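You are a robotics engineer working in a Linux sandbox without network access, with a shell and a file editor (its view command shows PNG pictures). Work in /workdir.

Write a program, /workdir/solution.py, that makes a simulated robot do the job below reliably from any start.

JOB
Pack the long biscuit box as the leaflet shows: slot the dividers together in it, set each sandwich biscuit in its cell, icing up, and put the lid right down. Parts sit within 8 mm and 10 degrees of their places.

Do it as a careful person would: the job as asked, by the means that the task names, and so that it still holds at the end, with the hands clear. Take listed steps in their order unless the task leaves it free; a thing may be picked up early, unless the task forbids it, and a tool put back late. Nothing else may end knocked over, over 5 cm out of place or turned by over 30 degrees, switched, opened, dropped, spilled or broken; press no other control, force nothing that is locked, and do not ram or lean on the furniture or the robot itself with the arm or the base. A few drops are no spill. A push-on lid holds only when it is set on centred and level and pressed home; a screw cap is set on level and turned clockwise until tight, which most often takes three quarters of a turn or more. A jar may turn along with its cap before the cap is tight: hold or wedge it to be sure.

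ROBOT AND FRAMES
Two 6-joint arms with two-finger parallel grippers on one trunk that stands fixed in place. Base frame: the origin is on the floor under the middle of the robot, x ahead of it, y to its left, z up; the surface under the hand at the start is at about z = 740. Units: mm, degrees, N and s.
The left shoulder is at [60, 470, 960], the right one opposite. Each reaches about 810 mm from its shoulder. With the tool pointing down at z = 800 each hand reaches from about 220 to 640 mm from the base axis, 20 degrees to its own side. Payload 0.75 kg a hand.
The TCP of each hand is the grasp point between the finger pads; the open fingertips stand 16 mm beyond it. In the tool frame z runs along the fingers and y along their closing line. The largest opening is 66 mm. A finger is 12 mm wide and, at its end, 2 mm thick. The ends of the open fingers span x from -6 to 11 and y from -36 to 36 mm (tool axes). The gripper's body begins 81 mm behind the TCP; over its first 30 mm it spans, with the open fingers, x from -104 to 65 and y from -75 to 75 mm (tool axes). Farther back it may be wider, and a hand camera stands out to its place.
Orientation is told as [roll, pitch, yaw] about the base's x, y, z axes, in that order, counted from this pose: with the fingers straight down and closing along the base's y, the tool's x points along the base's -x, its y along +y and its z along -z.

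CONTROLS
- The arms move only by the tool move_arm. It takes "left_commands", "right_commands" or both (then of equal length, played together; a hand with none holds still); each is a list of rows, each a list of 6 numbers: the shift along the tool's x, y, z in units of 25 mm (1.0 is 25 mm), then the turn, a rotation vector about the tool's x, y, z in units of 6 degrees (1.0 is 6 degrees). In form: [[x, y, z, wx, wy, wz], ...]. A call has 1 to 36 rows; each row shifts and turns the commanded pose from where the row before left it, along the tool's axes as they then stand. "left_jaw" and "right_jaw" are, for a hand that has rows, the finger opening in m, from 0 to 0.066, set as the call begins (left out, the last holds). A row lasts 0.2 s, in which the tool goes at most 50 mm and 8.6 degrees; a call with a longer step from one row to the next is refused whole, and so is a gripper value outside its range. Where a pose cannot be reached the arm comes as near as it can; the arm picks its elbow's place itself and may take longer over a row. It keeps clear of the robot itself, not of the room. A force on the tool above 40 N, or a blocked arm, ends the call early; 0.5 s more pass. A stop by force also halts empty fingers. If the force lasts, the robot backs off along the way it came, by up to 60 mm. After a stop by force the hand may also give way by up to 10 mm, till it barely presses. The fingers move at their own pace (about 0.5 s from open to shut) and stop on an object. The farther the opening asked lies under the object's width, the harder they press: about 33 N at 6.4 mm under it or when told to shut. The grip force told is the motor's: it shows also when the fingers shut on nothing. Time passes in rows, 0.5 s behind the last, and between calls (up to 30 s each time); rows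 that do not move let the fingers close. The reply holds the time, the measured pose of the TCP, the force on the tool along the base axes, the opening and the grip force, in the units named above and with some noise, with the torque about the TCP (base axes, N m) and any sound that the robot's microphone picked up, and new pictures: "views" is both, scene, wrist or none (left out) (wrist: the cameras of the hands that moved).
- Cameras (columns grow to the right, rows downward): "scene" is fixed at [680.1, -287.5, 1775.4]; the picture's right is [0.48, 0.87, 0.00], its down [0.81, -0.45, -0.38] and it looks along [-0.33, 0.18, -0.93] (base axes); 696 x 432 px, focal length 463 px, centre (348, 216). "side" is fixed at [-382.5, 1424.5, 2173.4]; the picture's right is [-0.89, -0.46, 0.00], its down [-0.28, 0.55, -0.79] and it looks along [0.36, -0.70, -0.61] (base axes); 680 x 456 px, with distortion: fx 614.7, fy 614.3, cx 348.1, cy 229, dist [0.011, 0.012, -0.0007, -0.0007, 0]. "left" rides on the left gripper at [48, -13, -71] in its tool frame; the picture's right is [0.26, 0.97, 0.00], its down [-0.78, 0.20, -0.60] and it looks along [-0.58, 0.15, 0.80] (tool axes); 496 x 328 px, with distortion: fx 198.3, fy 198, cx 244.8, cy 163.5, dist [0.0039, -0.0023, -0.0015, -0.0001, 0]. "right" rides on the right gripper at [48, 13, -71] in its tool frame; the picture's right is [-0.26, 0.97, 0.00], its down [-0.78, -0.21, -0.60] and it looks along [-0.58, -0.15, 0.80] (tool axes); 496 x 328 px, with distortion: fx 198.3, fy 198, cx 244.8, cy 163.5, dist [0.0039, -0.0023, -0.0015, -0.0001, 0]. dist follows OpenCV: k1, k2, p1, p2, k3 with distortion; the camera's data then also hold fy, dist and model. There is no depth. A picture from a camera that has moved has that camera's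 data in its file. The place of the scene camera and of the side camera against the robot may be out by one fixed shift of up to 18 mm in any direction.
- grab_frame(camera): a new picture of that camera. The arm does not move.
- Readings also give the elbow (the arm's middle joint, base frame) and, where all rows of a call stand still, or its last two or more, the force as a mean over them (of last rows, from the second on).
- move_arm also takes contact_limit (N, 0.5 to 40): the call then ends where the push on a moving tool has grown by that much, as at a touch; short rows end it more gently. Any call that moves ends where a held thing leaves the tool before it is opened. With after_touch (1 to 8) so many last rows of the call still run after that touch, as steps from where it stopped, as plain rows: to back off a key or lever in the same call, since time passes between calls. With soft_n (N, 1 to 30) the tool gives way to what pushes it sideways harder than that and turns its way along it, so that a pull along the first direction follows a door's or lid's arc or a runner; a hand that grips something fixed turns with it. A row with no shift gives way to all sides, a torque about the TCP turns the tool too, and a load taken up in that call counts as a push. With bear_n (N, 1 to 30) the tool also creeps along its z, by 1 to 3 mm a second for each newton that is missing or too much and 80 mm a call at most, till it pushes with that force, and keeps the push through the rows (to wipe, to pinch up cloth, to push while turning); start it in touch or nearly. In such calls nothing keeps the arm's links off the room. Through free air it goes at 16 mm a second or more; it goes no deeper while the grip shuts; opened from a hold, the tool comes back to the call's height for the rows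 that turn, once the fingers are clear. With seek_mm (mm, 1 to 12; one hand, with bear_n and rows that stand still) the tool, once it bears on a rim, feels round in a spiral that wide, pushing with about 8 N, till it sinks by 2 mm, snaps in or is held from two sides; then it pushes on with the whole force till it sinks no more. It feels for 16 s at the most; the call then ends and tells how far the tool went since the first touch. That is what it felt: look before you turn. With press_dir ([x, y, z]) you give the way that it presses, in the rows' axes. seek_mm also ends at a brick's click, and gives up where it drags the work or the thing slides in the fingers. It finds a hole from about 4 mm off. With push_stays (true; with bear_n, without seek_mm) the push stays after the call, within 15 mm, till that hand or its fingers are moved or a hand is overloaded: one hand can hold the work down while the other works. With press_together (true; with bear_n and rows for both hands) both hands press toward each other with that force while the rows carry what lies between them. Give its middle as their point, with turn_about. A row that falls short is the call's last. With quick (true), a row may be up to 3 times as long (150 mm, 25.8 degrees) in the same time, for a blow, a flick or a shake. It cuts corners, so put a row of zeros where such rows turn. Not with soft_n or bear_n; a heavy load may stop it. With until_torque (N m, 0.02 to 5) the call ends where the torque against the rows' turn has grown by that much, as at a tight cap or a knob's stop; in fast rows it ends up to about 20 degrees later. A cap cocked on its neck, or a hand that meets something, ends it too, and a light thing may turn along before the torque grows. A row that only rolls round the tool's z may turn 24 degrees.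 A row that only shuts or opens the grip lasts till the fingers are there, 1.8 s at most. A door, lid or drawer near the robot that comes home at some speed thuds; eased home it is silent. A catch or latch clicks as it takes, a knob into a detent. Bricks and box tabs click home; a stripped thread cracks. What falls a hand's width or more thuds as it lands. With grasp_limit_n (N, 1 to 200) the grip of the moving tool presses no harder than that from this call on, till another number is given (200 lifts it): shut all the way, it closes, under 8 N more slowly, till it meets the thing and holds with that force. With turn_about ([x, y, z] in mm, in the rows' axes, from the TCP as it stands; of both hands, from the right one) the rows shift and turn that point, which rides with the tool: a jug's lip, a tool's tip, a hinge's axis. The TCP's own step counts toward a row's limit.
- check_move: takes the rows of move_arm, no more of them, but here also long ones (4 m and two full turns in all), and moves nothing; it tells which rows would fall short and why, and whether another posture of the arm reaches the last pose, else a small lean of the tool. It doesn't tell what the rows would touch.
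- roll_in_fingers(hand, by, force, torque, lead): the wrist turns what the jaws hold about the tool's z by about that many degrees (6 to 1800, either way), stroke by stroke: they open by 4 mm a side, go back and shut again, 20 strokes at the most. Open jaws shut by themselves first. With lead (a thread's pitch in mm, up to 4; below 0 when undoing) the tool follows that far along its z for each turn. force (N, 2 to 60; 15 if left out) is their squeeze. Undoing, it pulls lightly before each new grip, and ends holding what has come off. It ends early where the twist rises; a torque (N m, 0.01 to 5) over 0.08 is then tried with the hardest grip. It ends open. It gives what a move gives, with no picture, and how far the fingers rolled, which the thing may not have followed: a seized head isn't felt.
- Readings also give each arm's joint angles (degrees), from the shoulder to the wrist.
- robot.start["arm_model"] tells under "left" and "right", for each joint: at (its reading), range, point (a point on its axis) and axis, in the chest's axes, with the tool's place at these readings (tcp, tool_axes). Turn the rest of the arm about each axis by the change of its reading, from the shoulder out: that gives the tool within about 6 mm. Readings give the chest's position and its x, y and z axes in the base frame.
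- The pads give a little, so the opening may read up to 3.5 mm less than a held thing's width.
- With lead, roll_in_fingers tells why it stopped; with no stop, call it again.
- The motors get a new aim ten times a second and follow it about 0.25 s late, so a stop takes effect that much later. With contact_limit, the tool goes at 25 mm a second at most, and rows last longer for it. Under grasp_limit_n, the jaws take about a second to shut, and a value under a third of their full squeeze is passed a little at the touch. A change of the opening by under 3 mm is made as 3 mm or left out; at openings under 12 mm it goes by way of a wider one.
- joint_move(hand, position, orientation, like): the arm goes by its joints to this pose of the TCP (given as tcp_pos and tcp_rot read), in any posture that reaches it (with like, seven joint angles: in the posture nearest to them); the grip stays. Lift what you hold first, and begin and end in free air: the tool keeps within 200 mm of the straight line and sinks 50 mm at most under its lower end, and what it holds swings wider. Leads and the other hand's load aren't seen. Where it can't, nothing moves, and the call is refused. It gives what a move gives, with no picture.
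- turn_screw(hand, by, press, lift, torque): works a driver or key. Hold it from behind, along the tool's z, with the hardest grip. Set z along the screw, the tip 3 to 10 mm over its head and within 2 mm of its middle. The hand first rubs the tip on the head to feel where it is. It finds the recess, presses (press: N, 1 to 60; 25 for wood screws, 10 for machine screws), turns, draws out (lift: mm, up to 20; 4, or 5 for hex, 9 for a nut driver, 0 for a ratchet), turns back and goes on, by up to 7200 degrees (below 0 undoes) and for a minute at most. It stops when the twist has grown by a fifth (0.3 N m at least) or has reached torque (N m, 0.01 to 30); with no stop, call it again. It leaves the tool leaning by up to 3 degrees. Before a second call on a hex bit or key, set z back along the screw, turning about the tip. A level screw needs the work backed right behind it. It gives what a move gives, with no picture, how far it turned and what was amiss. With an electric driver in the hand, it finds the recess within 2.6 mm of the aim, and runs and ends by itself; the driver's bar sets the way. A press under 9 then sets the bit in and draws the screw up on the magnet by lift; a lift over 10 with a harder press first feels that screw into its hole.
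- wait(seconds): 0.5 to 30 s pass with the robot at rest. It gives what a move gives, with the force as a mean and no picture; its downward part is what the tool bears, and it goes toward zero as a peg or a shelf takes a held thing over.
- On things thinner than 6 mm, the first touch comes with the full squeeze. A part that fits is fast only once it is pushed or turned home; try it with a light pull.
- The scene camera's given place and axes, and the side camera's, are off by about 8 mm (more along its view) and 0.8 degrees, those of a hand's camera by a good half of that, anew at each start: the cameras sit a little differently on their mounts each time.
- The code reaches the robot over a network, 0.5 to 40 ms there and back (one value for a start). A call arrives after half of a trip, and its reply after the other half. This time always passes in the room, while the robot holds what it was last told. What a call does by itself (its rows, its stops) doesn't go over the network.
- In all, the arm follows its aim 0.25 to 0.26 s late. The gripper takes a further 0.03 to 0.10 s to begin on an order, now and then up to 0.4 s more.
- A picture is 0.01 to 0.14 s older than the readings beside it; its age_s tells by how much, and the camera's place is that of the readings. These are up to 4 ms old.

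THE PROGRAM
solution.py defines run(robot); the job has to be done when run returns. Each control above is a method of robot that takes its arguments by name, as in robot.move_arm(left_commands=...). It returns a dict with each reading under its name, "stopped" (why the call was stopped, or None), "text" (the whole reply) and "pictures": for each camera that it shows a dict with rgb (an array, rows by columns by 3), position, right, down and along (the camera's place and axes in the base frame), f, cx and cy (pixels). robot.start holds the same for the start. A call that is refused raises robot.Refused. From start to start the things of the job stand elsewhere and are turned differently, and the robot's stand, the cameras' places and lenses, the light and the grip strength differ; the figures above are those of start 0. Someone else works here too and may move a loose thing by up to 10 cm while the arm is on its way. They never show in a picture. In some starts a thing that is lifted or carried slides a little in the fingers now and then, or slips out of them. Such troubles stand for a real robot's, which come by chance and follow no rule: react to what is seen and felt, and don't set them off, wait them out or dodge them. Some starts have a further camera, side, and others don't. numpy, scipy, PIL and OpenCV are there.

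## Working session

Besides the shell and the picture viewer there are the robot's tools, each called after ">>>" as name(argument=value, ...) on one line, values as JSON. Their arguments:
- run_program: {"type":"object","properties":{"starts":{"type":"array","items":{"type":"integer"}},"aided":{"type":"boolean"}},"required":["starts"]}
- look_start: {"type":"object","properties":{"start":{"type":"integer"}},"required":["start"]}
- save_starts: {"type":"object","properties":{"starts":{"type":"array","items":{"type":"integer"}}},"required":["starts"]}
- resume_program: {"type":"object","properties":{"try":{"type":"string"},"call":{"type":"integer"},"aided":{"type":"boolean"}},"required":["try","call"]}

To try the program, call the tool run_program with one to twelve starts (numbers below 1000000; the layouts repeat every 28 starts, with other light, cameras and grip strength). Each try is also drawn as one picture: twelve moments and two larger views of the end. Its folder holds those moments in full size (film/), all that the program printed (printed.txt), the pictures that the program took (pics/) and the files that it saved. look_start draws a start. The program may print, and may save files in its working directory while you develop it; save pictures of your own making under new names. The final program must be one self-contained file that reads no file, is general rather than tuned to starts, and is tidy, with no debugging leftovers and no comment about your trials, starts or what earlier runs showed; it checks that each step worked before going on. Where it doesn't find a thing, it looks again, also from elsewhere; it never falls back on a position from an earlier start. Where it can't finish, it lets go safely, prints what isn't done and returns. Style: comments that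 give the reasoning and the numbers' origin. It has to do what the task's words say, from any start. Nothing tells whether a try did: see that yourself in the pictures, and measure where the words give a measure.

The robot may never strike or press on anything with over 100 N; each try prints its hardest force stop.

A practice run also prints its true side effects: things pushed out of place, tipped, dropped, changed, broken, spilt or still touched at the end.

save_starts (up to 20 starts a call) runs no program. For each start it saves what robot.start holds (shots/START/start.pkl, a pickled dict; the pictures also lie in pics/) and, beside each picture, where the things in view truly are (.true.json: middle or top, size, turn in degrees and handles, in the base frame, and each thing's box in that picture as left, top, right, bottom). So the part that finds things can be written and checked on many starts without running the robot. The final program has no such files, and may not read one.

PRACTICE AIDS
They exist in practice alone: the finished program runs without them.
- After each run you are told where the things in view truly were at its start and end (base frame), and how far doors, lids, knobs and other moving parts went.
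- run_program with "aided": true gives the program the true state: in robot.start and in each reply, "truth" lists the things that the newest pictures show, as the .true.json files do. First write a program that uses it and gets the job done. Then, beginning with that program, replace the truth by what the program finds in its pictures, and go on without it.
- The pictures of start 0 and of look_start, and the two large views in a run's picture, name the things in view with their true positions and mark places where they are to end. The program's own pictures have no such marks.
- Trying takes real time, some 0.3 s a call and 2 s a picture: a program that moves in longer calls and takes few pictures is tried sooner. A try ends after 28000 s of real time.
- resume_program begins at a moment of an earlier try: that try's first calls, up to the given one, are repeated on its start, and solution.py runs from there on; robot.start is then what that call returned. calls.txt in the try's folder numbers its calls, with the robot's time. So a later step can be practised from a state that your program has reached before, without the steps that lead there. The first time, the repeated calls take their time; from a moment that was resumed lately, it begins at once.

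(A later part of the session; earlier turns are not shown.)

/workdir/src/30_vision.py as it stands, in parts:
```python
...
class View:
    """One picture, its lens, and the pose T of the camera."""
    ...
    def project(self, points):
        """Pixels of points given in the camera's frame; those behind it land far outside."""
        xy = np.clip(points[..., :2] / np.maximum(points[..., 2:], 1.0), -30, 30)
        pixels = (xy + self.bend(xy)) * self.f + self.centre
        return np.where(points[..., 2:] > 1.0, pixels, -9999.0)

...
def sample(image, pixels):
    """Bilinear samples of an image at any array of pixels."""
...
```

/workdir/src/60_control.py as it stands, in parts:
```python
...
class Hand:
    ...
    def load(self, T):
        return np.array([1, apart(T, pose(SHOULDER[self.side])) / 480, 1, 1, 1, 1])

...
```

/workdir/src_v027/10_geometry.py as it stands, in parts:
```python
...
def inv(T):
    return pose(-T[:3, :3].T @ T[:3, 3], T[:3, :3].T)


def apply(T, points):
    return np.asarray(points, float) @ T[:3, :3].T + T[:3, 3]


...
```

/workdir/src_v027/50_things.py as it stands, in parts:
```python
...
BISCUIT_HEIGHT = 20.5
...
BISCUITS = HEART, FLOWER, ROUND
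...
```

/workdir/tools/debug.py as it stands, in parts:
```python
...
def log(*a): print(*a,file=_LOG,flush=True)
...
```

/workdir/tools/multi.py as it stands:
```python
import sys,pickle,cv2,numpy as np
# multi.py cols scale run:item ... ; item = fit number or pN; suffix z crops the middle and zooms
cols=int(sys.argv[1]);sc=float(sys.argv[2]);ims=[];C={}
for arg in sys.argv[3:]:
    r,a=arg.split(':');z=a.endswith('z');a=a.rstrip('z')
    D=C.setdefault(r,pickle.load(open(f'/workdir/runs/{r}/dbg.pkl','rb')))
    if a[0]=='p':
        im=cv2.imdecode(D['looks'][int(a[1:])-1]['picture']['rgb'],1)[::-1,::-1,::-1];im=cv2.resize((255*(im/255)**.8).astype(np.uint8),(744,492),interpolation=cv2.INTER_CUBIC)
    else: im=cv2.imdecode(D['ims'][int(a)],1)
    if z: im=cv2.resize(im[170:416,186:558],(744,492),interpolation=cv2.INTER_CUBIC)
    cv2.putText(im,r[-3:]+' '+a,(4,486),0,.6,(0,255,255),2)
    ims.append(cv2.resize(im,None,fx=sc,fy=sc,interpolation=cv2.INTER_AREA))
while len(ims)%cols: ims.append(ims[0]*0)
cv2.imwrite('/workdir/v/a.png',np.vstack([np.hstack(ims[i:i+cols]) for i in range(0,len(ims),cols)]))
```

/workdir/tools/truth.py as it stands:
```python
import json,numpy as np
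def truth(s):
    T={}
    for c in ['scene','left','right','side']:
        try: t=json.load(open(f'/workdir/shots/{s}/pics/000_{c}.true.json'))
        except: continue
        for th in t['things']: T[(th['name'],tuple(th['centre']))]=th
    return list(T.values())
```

View /workdir/v/a.png

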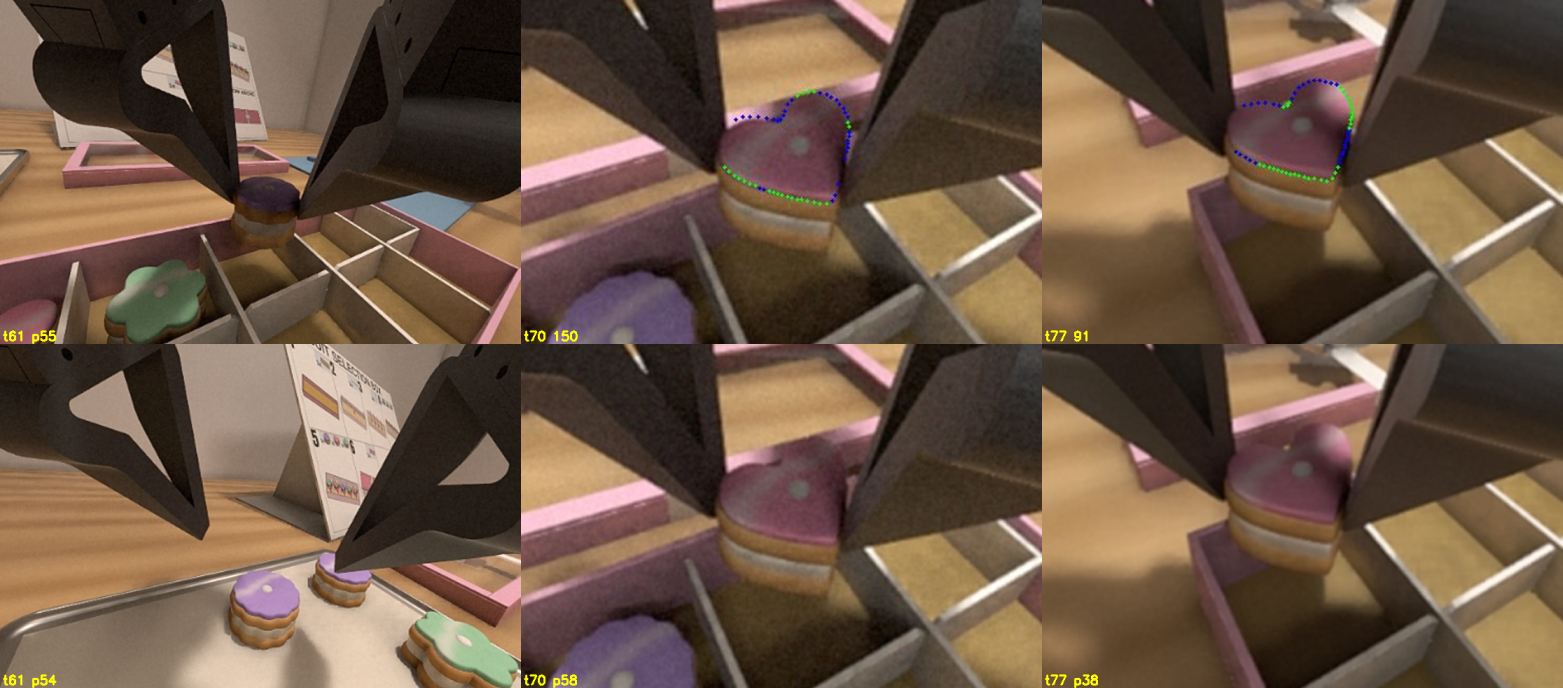

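```bash
cd /workdir && cat tools/rep.py; cat > tools/t30.py <<'E'
exec(open('/workdir/tools/rep.py').read())
import glob
K={k.name:k for k in BISCUITS}
for r in sorted(glob.glob('/workdir/runs/02[78]_*')):
    D=pickle.load(open(r+'/dbg.pkl','rb'));out={}
    for L in D['looks']:
        if L['held'] in K:
            p=dict(L['picture']);p['rgb']=cv2.imdecode(p['rgb'],1);v=View(p)
            pts=[(x,y,BISCUIT_HEIGHT) for x in(-8,-4,4,8) for y in(-7,-3,3,7)]
            c=sample(v.smooth,v.project(apply(inv(L['mount'])@L['grip'],pts)));c=np.median(c,0)
            out.setdefault(L['held'][0],[]).append((np.log((c[0]+4)/(c[1]+4)),np.log((c[2]+4)/(c[1]+4)),c.max()))
    print(r[-2:],' | '.join('%s r %.2f..%.2f b %.2f..%.2f r-b %.2f lit %d'%(k,*np.percentile(np.array(v)[:,0],[0,100]),*np.percentile(np.array(v)[:,1],[0,100]),max(a-b for a,b,_ in v) if k=='r' else min(a-b for a,b,_ in v),min(x[2] for x in v)) for k,v in sorted(out.items())))
E
python3 tools/t30.py
```

```text
"replay helpers: exec this, then H=hand_at(run,n)"
import glob,pickle,sys
for f in sorted(glob.glob('/workdir/src/[1-8]*.py')): exec(open(f).read())
_s=open('/workdir/tools/dev.py').read();exec(_s[_s.index('np.set_print'):]);exec(open('/workdir/tools/truth.py').read())
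def p4(T):
    y=yaw_of(T);l=unstep(turn('z',-y)@T);return f'[{T[0,3]:.1f} {T[1,3]:.1f} {T[2,3]:.1f}] yaw {y:.2f} tilt {l[3]:.2f} {l[4]:.2f}'
def looks(run): return pickle.load(open(f'/workdir/runs/{run}/dbg.pkl','rb'))['looks']
def hand_at(k,H=None):
    if H is None:
        H=Hand.__new__(Hand);H.side=k['side'];H.offset=k['offset'];H.spread=np.diag(FIXED_ERROR**2);H.held=None
    H.q=k['q'];H.mount=k['mount'];H.opening=k['opening'];H.grip=k['grip']
    if k['held']: H.held=Thing([x for x in globals().values() if isinstance(x,Kind) and x.name==k['held']][0],H.T@H.grip)
    p=dict(k['picture']);p['rgb']=cv2.imdecode(p['rgb'],1);v=H.view=View(p);v.T=H.T@H.mount;hide_fingers(v,H.mount,H.opening);return H
28 f r -0.38..-0.25 b -0.29..-0.20 r-b -0.18 lit 40 | h r 0.33..0.47 b 0.05..0.24 r-b 0.20 lit 44 | r r 0.13..0.19 b 0.32..0.40 r-b -0.13 lit 49
29 f r -0.32..-0.21 b -0.38..-0.22 r-b -0.07 lit 39 | h r 0.46..0.52 b 0.06..0.21 r-b 0.25 lit 56 | r r 0.21..0.25 b 0.36..0.37 r-b -0.11 lit 69
33 
37 f r -0.34..-0.13 b -0.30..-0.19 r-b -0.09 lit 44 | h r 0.43..0.56 b 0.09..0.18 r-b 0.28 lit 47 | r r 0.14..0.24 b 0.19..0.34 r-b -0.04 lit 39
45 f r -0.36..-0.20 b -0.35..-0.20 r-b -0.11 lit 38 | h r 0.33..0.62 b -0.04..0.22 r-b 0.18 lit 51 | r r 0.19..0.22 b 0.30..0.34 r-b -0.11 lit 53
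47 f r -0.34..-0.27 b -0.30..-0.22 r-b -0.12 lit 42 | h r 0.37..0.51 b 0.13..0.23 r-b 0.22 lit 56 | r r 0.22..0.23 b 0.23..0.33 r-b -0.01 lit 34
58 f r -0.29..-0.14 b -0.36..-0.25 r-b -0.00 lit 42 | h r 0.34..0.52 b 0.02..0.18 r-b 0.30 lit 54 | r r 0.21..0.28 b 0.16..0.28 r-b 0.06 lit 40
60 f r -0.34..-0.21 b -0.30..-0.23 r-b -0.07 lit 43 | h r 0.38..0.54 b 0.11..0.21 r-b 0.25 lit 61 | r r 0.17..0.20 b 0.20..0.38 r-b -0.04 lit 35
61 f r -0.10..-0.10 b -0.34..-0.34 r-b 0.24 lit 51 | h r 0.57..0.57 b 0.06..0.06 r-b 0.51 lit 82 | r r 0.29..0.39 b 0.22..0.38 r-b 0.16 lit 33
67 f r -0.37..-0.16 b -0.34..-0.18 r-b -0.13 lit 41 | h r 0.36..0.54 b -0.13..0.23 r-b 0.22 lit 53 | r r 0.17..0.23 b 0.33..0.42 r-b -0.16 lit 39
69 f r -0.38..-0.20 b -0.31..-0.19 r-b -0.16 lit 46 | h r 0.33..0.48 b 0.05..0.17 r-b 0.16 lit 58 | r r 0.14..0.21 b 0.23..0.26 r-b -0.06 lit 43
70 f r -0.25..-0.25 b -0.26..-0.26 r-b 0.01 lit 80 | h r 0.44..0.54 b 0.11..0.18 r-b 0.31 lit 80 | r r 0.27..0.27 b 0.41..0.41 r-b -0.14 lit 80
71 f r -0.32..-0.26 b -0.36..-0.22 r-b -0.09 lit 36 | h r 0.45..0.54 b 0.09..0.20 r-b 0.25 lit 60 | r r 0.17..0.28 b 0.27..0.35 r-b -0.03 lit 58
73 f r -0.31..-0.29 b -0.35..-0.28 r-b -0.02 lit 56 | h r 0.46..0.54 b 0.04..0.17 r-b 0.30 lit 59 | r r 0.22..0.23 b 0.30..0.38 r-b -0.09 lit 59
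74 f r -0.35..-0.28 b -0.31..-0.25 r-b -0.07 lit 45 | h r 0.37..0.51 b 0.06..0.19 r-b 0.29 lit 57 | r r 0.18..0.22 b 0.36..0.37 r-b -0.14 lit 62
77 f r -0.27..-0.22 b -0.40..-0.21 r-b -0.05 lit 33 | h r 0.51..0.56 b 0.11..0.20 r-b 0.31 lit 68 | r r 0.27..0.33 b 0.32..0.36 r-b 0.01 lit 34
78 f r -0.34..-0.24 b -0.33..-0.26 r-b -0.03 lit 40 | h r 0.42..0.51 b 0.03..0.16 r-b 0.28 lit 40 | r r 0.23..0.26 b 0.32..0.38 r-b -0.06 lit 48
80 f r -0.32..-0.18 b -0.37..-0.18 r-b -0.09 lit 39 | h r 0.44..0.54 b 0.12..0.23 r-b 0.21 lit 49 | r r 0.20..0.21 b 0.43..0.47 r-b -0.23 lit 64
```

```bash
cd /workdir && grep -n 'TROUBLE' runs/028_start69/log.txt; n=$(grep -n "TROUBLE the heart doesn't show in its" runs/028_start69/log.txt | head -1 | cut -d: -f1); sed -n "$((n-62)),$((n+32))p" runs/028_start69/log.txt | grep -v 'fit.*measure' | cut -c1-105
```

```text
61:TROUBLE the box isn't where it was
598:TROUBLE the box isn't where it was
680:TROUBLE the heart doesn't show in its place
692:TROUBLE the fingers don't get down to the heart
700:TROUBLE the fingers don't get down to the heart
710:TROUBLE the fingers don't get down to the heart
718:TROUBLE the fingers don't get down to the heart
726:TROUBLE the fingers don't get down to the heart
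   MEASURED flower [1.3 -0.3 0.9] yaw -0.61 tilt 0.20 -0.06
   MEASURED short divider [0.1 0.3 0.2] yaw 0.22 tilt 0.02 -0.13
      mv l by [118.36 232.39  -3.78] err [ 0.27 -1.95  3.5 ] str 426 sag [ 0.15 -1.32 -0.16 -0.12 -0.35  
look 75 left t=646.4 open 65.9 [478.6 174.2 792.8] yaw -27.42 tilt -1.09 -24.10
   fit 205 locate heart m55 s0.76 pic 75 
      -> heart [455.3 180.7 744.1] yaw 11.84 tilt 0.00 0.00 off [-2.13 -0.01  0.61 -1.08 -6.01 -5.73]
      mv l by [-17.92   7.41  -0.36] err [1.65 0.17 1.54] str 415 sag [ 0.13 -1.29 -0.12 -0.2  -0.34  0.1
look 76 left t=648.3 open 65.9 [460.7 183.6 792.7] yaw -31.97 tilt 0.02 -21.44
   fit 206 locate heart m59 s0.82 pic 76 
      -> heart [453.2 183.5 744.1] yaw 13.52 tilt 0.00 0.00 off [-2.13  0.11  0.69 -1.17 -5.89 -5.74]
      mv l by [ -2.06   1.4  -16.95] err [ 0.87  1.32 -0.3 ] str 410 sag [ 0.08 -1.3  -0.13 -0.23 -0.33  
      mv l by [-0.87 -1.32  0.3 ] err [0.95 1.58 0.28] str 410 sag [ 0.03 -1.29 -0.13 -0.32 -0.35  0.23]
      mv l by [-0.95 -1.58 -0.28] err [ 0.08  0.8  -0.06] str 410 sag [ 0.02 -1.28 -0.13 -0.4  -0.39  0.3
      mv l by [ -0.08  -0.8  -15.94] err [ 0.33  1.2  -0.72] str 410 sag [ 0.02 -1.28 -0.13 -0.4  -0.39  
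shut left 31.1 2.8 [455.5 187.5 755.0] yaw -30.57 tilt 0.04 -20.79
      mv l by [ 0.    0.   46.82] err [-1.68 -0.72 -0.5 ] str 411 sag [ 0.02 -1.28 -0.13 -0.4  -0.39  0.3
      mv l by [ -91.95 -277.73    0.2 ] err [-1.04  0.55 -3.38] str 570 sag [-0.01 -1.37 -0.11 -0.22 -0.4
look 77 left t=666.4 open 32.1 [362.2 -94.3 803.2] yaw -34.23 tilt -0.87 -21.33
   fit 207 <genexpr> heart m28 s0.60 pic 77 [-0.68  0.42 -0.67  0.4  -2.15  1.62]
   fit 208 <genexpr> heart m34 s0.64 pic 77 [-3.88  0.54  3.68 -0.73 -4.56  4.91]
   fit 209 locate box m164 s0.54 pic 77 
      -> box [390.5 -133.0 740.0] yaw 9.33 tilt 0.00 0.00 off [-2.14 -0.57  0.54 -1.16 -4.44 -5.32]
   IN BOX heart [-26.0 47.6 52.6] yaw -1.33 tilt -0.48 -1.11
      mv l by [ -0.55   4.33 -14.66] err [-3.17 -1.48 -1.52] str 569 sag [ 0.08 -1.39 -0.16 -0.21 -0.34  
      mv l by [3.17 1.48 1.52] err [-3.83  1.07 -4.52] str 569 sag [ 0.14 -1.44 -0.29 -0.12 -0.34  0.1 ]
      mv l by [ 3.83 -1.07  4.52] err [-0.54 -0.84  1.37] str 569 sag [ 0.19 -1.44 -0.22 -0.19 -0.4   0.1
      mv l by [  0.54   0.84 -23.97] err [ 1.41 -3.83  6.55] str 568 sag [ 0.19 -1.44 -0.22 -0.19 -0.4   
      mv l by [ 0.    0.   15.07] err [ 0.01 -0.58  1.78] str 569 sag [ 0.19 -1.44 -0.22 -0.19 -0.4   0.1
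look 78 left t=680.6 open 65.7 [360.9 -91.5 794.3] yaw -33.12 tilt -1.63 -20.31
   fit 210 locate box m121 s0.36 pic 78 
      mv l by [-38.7   26.75  98.5 ] err [3.07 0.81 3.03] str 543 sag [ 0.1  -1.35 -0.23 -0.2  -0.36  0.0
look 79 left t=684.3 open 65.7 [326.0 -67.1 894.8] yaw -44.79 tilt -0.39 -21.09
   fit 211 locate box m302 s0.64 pic 79 
      -> box [392.4 -139.2 739.9] yaw 9.13 tilt 0.00 0.00 off [-2.14 -0.56  0.66 -0.82 -3.3  -5.18]
   MEASURED heart None
      mv l by [ -6.55 -10.23 -60.16] err [ 1.13 -0.25 -0.59] str 542 sag [ 0.06 -1.4  -0.17 -0.16 -0.36  
look 80 left t=686.9 open 65.7 [319.5 -75.1 832.8] yaw -29.79 tilt -1.46 -21.01
   fit 214 locate box m248 s0.64 pic 80 
      -> box [390.7 -137.6 739.8] yaw 8.98 tilt 0.00 0.00 off [-2.14 -0.64  0.69 -1.04 -2.86 -4.97]
   MEASURED heart None
      mv l by [-3.59 -3.05  0.24] err [ 0.81  1.1  -1.22] str 547 sag [ 0.   -1.41 -0.22 -0.1  -0.33 -0.0
look 81 left t=689.0 open 65.7 [315.2 -72.2 831.8] yaw -24.95 tilt -0.62 -20.30
   fit 217 locate box m261 s0.69 pic 81 
      -> box [390.1 -137.2 739.6] yaw 9.18 tilt 0.00 0.00 off [-2.14 -0.68  0.68 -1.32 -2.77 -4.93]
   MEASURED heart None
      mv l by [16.99  9.48  4.76] err [-2.24 -2.29  3.64] str 547 sag [ 0.1  -1.32 -0.19 -0.12 -0.35  0.0
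look 82 left t=691.9 open 65.7 [332.8 -71.1 840.8] yaw -49.76 tilt -0.80 -17.85
   fit 220 locate box m306 s0.65 pic 82 
      -> box [391.0 -137.8 739.5] yaw 9.03 tilt 0.00 0.00 off [-2.14 -0.72  0.64 -0.89 -2.85 -5.25]
   MEASURED heart None
TROUBLE the heart doesn't show in its place
      mv l by [-30.16 482.23  99.72] err [-0.7  -1.84 -0.42] str 316 sag [ 0.25 -1.26 -0.26 -0.14 -0.27  
      mv r by [ -6.84 348.43  -3.13] err [ 0.07 -2.52  0.36] str 495 sag [ 0.18 -1.91 -0.14  0.06  0.14 -
look 83 right t=698.9 open 65.9 [317.1 -97.1 937.5] yaw 0.07 tilt -1.07 -0.98
   fit 223 locate heart m45 s0.82 pic 83 
      -> heart [370.2 -70.1 745.1] yaw -11.25 tilt 0.00 0.00 off [-0.86 -0.12 -0.28 -0.35  0.67  2.33]
      mv r by [  61.25   25.45 -143.57] err [-0.04  2.02  1.13] str 513 sag [ 0.13 -1.95  0.    0.1   0.0
look 84 right t=701.7 open 65.9 [378.5 -69.4 794.5] yaw -11.12 tilt 0.12 -0.05
   fit 224 locate heart m55 s0.95 pic 84 
      -> heart [370.7 -71.6 744.1] yaw -10.93 tilt 0.00 0.00 off [-0.85 -0.16 -0.31 -0.43  0.68  2.34]
      mv r by [  0.1   -3.74 -18.22] err [0.18 0.27 1.17] str 510 sag [ 0.13 -1.88 -0.05  0.09  0.12  0.0
      mv r by [ -0.18  -0.27 -17.17] err [0.86 1.57 9.16] str 509 sag [ 0.13 -1.88 -0.05  0.09  0.12  0.0
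TROUBLE the fingers don't get down to the heart
      mv r by [ 0.    0.   18.65] err [ 0.48 -0.08  0.19] str 511 sag [ 0.13 -1.88 -0.05  0.09  0.12  0.0
      mv r by [-1.34 -1.49  4.  ] err [ 0.33 -0.41 -0.39] str 512 sag [ 0.13 -1.89 -0.07  0.14  0.13  0.0
look 85 right t=709.0 open 65.9 [379.2 -73.6 792.3] yaw -10.99 tilt -0.08 -0.02
   fit 225 locate heart m50 s0.98 pic 85 
      -> heart [371.0 -71.4 744.3] yaw -10.55 tilt 0.00 0.00 off [-0.85 -0.15 -0.3  -0.48  0.69  2.34]
      mv r by [ -0.05   0.82 -15.43] err [ 0.19 -0.1  -0.2 ] str 511 sag [ 0.13 -1.9  -0.06  0.15  0.14  
      mv r by [ -0.19   0.1  -15.8 ] err [0.64 1.76 8.79] str 510 sag [ 0.13 -1.9  -0.06  0.15  0.14  0.0
TROUBLE the fingers don't get down to the heart
      mv r by [ 0.    0.   18.83] err [0.13 0.09 0.6 ] str 512 sag [ 0.13 -1.9  -0.06  0.15  0.14  0.09]
      mv r by [-0.77 -1.85  3.78] err [-0.09 -1.25 -0.17] str 512 sag [ 0.14 -1.89 -0.08  0.18  0.09  0. 
look 86 right t=716.5 open 65.9 [379.1 -74.3 792.7] yaw -10.87 tilt -0.23 0.05
   fit 226 locate heart m51 s0.98 pic 86 
      -> heart [371.8 -70.9 744.2] yaw -10.55 tilt 0.00 0.00 off [-0.85 -0.15 -0.3  -0.52  0.71  2.34]
      mv r by [  0.79   1.99 -15.96] err [-0.68 -0.8  -0.86] str 512 sag [ 0.14 -1.92 -0.08  0.18  0.02  
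      mv r by [0.68 0.8  0.86] err [0.76 1.19 1.43] str 512 sag [ 0.15 -1.86 -0.11  0.15  0.13  0.06]
      mv r by [-0.76 -1.19 -1.43] err [0.31 0.27 1.14] str 512 sag [ 0.15 -1.83 -0.08  0.16  0.1   0.08]
      mv r by [ -0.31  -0.27 -17.14] err [1.32 1.72 8.92] str 511 sag [ 0.15 -1.83 -0.08  0.16  0.1   0.0
TROUBLE the fingers don't get down to the heart
      mv r by [ 0.    0.   18.76] err [0.4  0.52 0.69] str 513 sag [ 0.15 -1.83 -0.08  0.16  0.1   0.08]
      mv r by [-1.72 -2.24  3.64] err [-0.71 -0.82 -0.74] str 513 sag [ 0.16 -1.82 -0.15  0.13  0.12  0.1
```

```bash
cd /workdir && awk '/^look/{s=$2" "$3} /fit.*locate box/{m=$5" "$6} /-> box/{print s, m, $3,$4,$5,$7, $12,$13,$14,$15,$16,$17,$18} /TROUBLE/{print}' runs/028_start69/log.txt | awk 'NR<14||NR>26' | cut -c1-100; python3 tools/multi.py 3 0.7 028_start69:p77 028_start69:209 028_start69:210 028_start69:211 028_start69:206 028_start69:224 && echo ok
```

```text
1 right m350 s0.95 [374.2 -178.5 740.0] 12.28 [ 0.04 -0.11 -0.07 -0.51 0.7 0.05]
2 right m356 s0.98 [371.9 -178.3 740.0] 10.54 [-0.03 -0.06 -0.2 -0.5 0.87 2.02] 
3 right m320 s0.99 [371.7 -178.3 740.0] 10.57 [-0.04 -0.07 -0.19 -0.18 1.18 1.83] 
4 right m331 s0.99 [371.7 -177.8 740.0] 10.10 [-0.2 -0.14 -0.3 -0.38 0.69 2.34] 
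5 left m409 s0.89 [375.7 -183.9 740.0] 8.87 [ 0.03 -0.17 -0.13 -2.1 -2.97 -1.64]
6 left m322 s0.87 [375.6 -183.7 740.0] 8.88 [-0. -0.23 -0.14 -2.14 -2.79 -1.63] 
7 left m318 s0.90 [376.8 -181.0 740.0] 9.81 [-0.18 -0.37 -0.14 -1.4 -2.25 -3.09] 
8 left m167 s0.58 [375.3 -181.2 739.9] 11.12 [-2.11 -0.19 0.49 -1.15 -6.53 -5.71] 
12 right m338 s0.95 [397.7 -139.5 739.9] 9.41 [-0.85 -0.08 -0.23 -0.54 1.1 2.33] 
TROUBLE the box isn't where it was
13 right m135 s0.89 [398.6 -134.0 740.0] 9.12 [-0.86 -0.07 -0.32 0.2 0. 2.34] 
14 right m74 s0.73 [399.5 -134.0 740.0] 9.12 [-0.86 -0.07 -0.33 -0.13 -0.05 2.37] 
15 right m144 s0.82 [398.4 -131.3 740.0] 9.07 [-0.86 -0.06 -0.33 0.01 -0.08 2.37] 
35 right m187 s0.90 [403.6 -130.7 740.5] 9.28 [-0.86 -0.08 -0.28 -0.15 0.53 2.35] 
36 right m269 s0.88 [404.7 -130.8 740.5] 9.77 [-0.85 -0.1 -0.27 -0.41 0.68 2.33] 
43 right m132 s0.92 [406.8 -127.5 740.5] 9.35 [-0.86 -0.02 -0.28 -0.14 0.22 2.39] 
44 right m135 s0.90 [407.2 -127.3 740.5] 9.38 [-0.86 0. -0.28 -0.19 0.11 2.38] 
47 right m160 s0.85 [407.1 -128.6 740.6] 9.66 [-0.86 -0.02 -0.26 -0.34 0.44 2.37] 
48 right m184 s0.86 [407.1 -128.4 740.6] 9.75 [-0.86 -0.02 -0.27 -0.39 0.41 2.35] 
49 right m182 s0.80 [406.3 -128.4 740.6] 9.78 [-0.86 -0.03 -0.26 -0.31 0.54 2.39] 
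57 right m188 s0.83 [405.8 -128.1 740.6] 8.60 [-0.86 -0.07 -0.28 0.12 0.53 2.4 ]
58 right m187 s0.72 [405.7 -128.1 740.5] 8.58 [-0.86 -0.1 -0.28 0.04 0.68 2.4 ]
61 right m123 s0.74 [403.0 -128.6 740.5] 8.78 [-0.86 -0.06 -0.24 0.04 0.97 2.56] 
62 right m134 s0.66 [403.4 -128.1 740.6] 8.83 [-0.86 -0.07 -0.25 0.05 0.89 2.56] 
68 right m258 s0.74 [404.6 -125.3 740.6] 7.98 [-0.86 -0.04 -0.28 1.04 0.3 2.34] 
69 right m396 s0.77 [404.1 -124.9 740.6] 7.67 [-0.86 -0.01 -0.26 1.29 0.34 2.29] 
72 left m317 s0.92 [392.6 -143.6 740.5] 9.12 [-2.15 -0.47 0.63 -1.16 -3.85 -5.04] 
TROUBLE the box isn't where it was
73 left m260 s0.68 [393.1 -139.8 740.3] 9.41 [-2.15 -0.78 0.57 -0.6 -3.27 -5.78] 
74 left m314 s0.68 [392.3 -140.3 740.2] 9.54 [-2.14 -0.8 0.58 -0.74 -3.13 -5.83] 
77 left m164 s0.54 [390.5 -133.0 740.0] 9.33 [-2.14 -0.57 0.54 -1.16 -4.44 -5.32] 
79 left m302 s0.64 [392.4 -139.2 739.9] 9.13 [-2.14 -0.56 0.66 -0.82 -3.3 -5.18] 
80 left m248 s0.64 [390.7 -137.6 739.8] 8.98 [-2.14 -0.64 0.69 -1.04 -2.86 -4.97] 
81 left m261 s0.69 [390.1 -137.2 739.6] 9.18 [-2.14 -0.68 0.68 -1.32 -2.77 -4.93] 
82 left m306 s0.65 [391.0 -137.8 739.5] 9.03 [-2.14 -0.72 0.64 -0.89 -2.85 -5.25] 
TROUBLE the heart doesn't show in its place
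TROUBLE the fingers don't get down to the heart
TROUBLE the fingers don't get down to the heart
TROUBLE the fingers don't get down to the heart
TROUBLE the fingers don't get down to the heart
TROUBLE the fingers don't get down to the heart
ok
```

View /workdir/v/a.png

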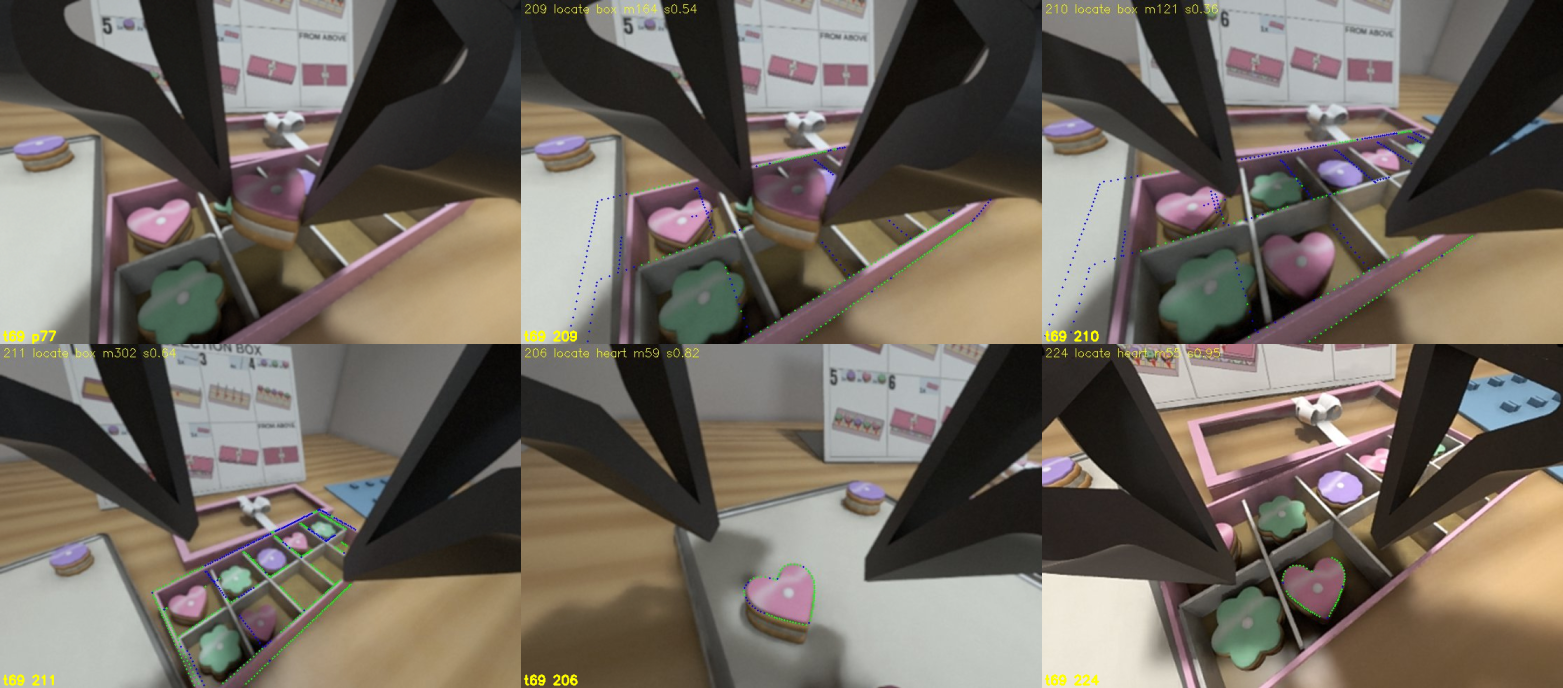

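```bash
cd /workdir && n=$(grep -n "TROUBLE the lid isn't" runs/028_start78/log.txt | head -1 | cut -d: -f1); sed -n "$((n-7)),$((n+50))p" runs/028_start78/log.txt | grep -v 'fit.*measure' | sed 's/ sag.*//; s/ off .*//' | cut -c1-105; python3 - <<'E'
import pickle
D=pickle.load(open('/workdir/runs/028_start78/dbg.pkl','rb'));print(len(D['looks']))
E
```

```text
look 88 right t=764.7 open 65.7 [475.7 -105.5 926.5] yaw 54.85 tilt -0.09 -9.63
   fit 289 locate lid m477 s0.86 pic 88 
      -> lid [515.9 -61.3 740.0] yaw -1.44 tilt 0.00 0.00
      mv r by [  42.28   43.94 -130.21] err [ 1.09 -0.21  0.95] str 554
look 89 right t=769.2 open 65.7 [519.4 -62.0 797.3] yaw -1.77 tilt -0.21 -23.67
   fit 290 locate lid m162 s0.46 pic 89 
   fit 291 locate lid m171 s0.49 pic 89 
TROUBLE the lid isn't where it was
      mv r by [-76.87 -26.   127.61] err [-0.36  1.    1.41] str 538
look 90 right t=773.2 open 65.7 [442.1 -87.1 926.5] yaw 20.06 tilt 0.05 -10.16
   fit 292 locate lid m410 s0.66 pic 90 
   fit 293 locate lid m388 s0.65 pic 90 
      mv r by [ 53.52 -49.54  -1.62] err [-0.88 -0.12 -0.52] str 549
look 91 right t=778.3 open 65.7 [494.9 -136.8 924.4] yaw 74.96 tilt -0.19 -9.82
      mv r by [-72.48  83.64  -6.99] err [-0.07 -1.43 -0.45] str 548
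look 92 right t=784.0 open 65.7 [422.4 -54.4 917.0] yaw -4.94 tilt 0.23 -14.87
   fit 294 locate lid m397 s0.63 pic 92 
   fit 295 locate lid m406 s0.65 pic 92 
      mv r by [  64.28 -102.26    7.84] err [-0.6   1.1   0.45] str 525
look 93 right t=788.0 open 65.7 [486.0 -155.7 925.3] yaw 19.78 tilt -0.06 -10.06
   fit 296 locate lid m529 s0.80 pic 93 
      -> lid [517.8 -44.8 744.1] yaw -2.52 tilt 0.00 0.00
      mv r by [  35.08  101.33 -128.7 ] err [ 1.94 -1.23 -0.25] str 561
look 94 right t=791.6 open 65.7 [524.1 -52.7 799.0] yaw -1.75 tilt -2.34 -28.34
   fit 297 locate lid m237 s0.70 pic 94 
      -> lid [515.7 -49.1 737.4] yaw -4.17 tilt 0.00 0.00
      mv r by [ -1.47   2.24 -19.46] err [2.07 0.54 2.73] str 557
      mv r by [-2.07 -0.54 -2.73] err [0.63 0.53 2.51] str 557
      mv r by [-0.63 -0.53 -2.51] err [0.05 1.18 2.53] str 557
      mv r by [-0.05 -1.18 -2.53] err [0.84 1.54 2.84] str 557
      mv r by [-0.84 -1.54 -2.84] err [0.02 0.49 2.29] str 557
      mv r by [ -0.02  -0.49 -18.29] err [ 3.18  3.05 17.65] str 557
TROUBLE the fingers don't get down to the lid
      mv r by [0.   0.   8.68] err [-0.42  0.2  -2.42] str 559
      mv r by [-2.77 -3.25  8.09] err [-0.01  0.87 -2.55] str 558
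look 95 right t=806.9 open 65.7 [519.5 -48.8 791.8] yaw -4.29 tilt -0.14 -27.93
   fit 298 locate lid m187 s0.54 pic 95 
      -> lid [523.3 -56.4 735.6] yaw -1.60 tilt 0.00 0.00
      mv r by [ 4.58 -7.51 -2.44] err [ 0.25  0.04 -0.2 ] str 554
look 96 right t=808.8 open 65.7 [527.0 -56.9 791.7] yaw -1.76 tilt -0.08 -28.05
   fit 299 locate lid m177 s0.55 pic 96 
      -> lid [523.9 -56.9 736.7] yaw -1.11 tilt 0.00 0.00
      mv r by [ -0.71   0.06 -14.96] err [-0.9  -1.36 -3.5 ] str 553
      mv r by [0.9  1.36 3.5 ] err [-0.36 -0.83 -1.55] str 553
      mv r by [  0.36   0.83 -14.45] err [1.34 0.52 4.83] str 552
      mv r by [-1.34 -0.52 -4.83] err [1.02 1.53 4.92] str 552
      mv r by [-1.02 -1.53 -4.92] err [1.89 3.32 4.83] str 552
shut right 45.0 23.2 [530.1 -54.0 766.6] yaw -1.33 tilt 0.66 -28.62
      mv r by [ 0.    0.   48.61] err [-1.67 -1.57 -3.3 ] str 556
      mv r by [-158.86   10.05   -0.57] err [-0.32 -4.37 -3.66] str 480
look 97 right t=826.5 open 45.0 [368.8 -50.9 806.4] yaw -3.74 tilt -0.68 -27.45
   fit 300 <genexpr> lid m76 s0.50 pic 97 [ 1.28 -0.24  2.59  0.13  0.27 -0.01]
   fit 301 <genexpr> lid m73 s0.44 pic 97 [ 1.4  -0.89  2.57  0.02  0.64 -0.  ]
TROUBLE the lid doesn't show in the fingers
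      mv r by [0.   0.   8.69] err [-0.59 -1.58 -3.31] str 479
      mv r by [ 1.43  6.96 -0.49] err [-0.21 -1.73 -3.84] str 480
look 98 right t=829.9 open 45.0 [369.5 -46.7 807.4] yaw -3.75 tilt -0.32 -27.56
   fit 302 <genexpr> lid m87 s0.54 pic 98 [ 1.19 -0.02 -0.73 -1.14  0.37  0.19]
104
```

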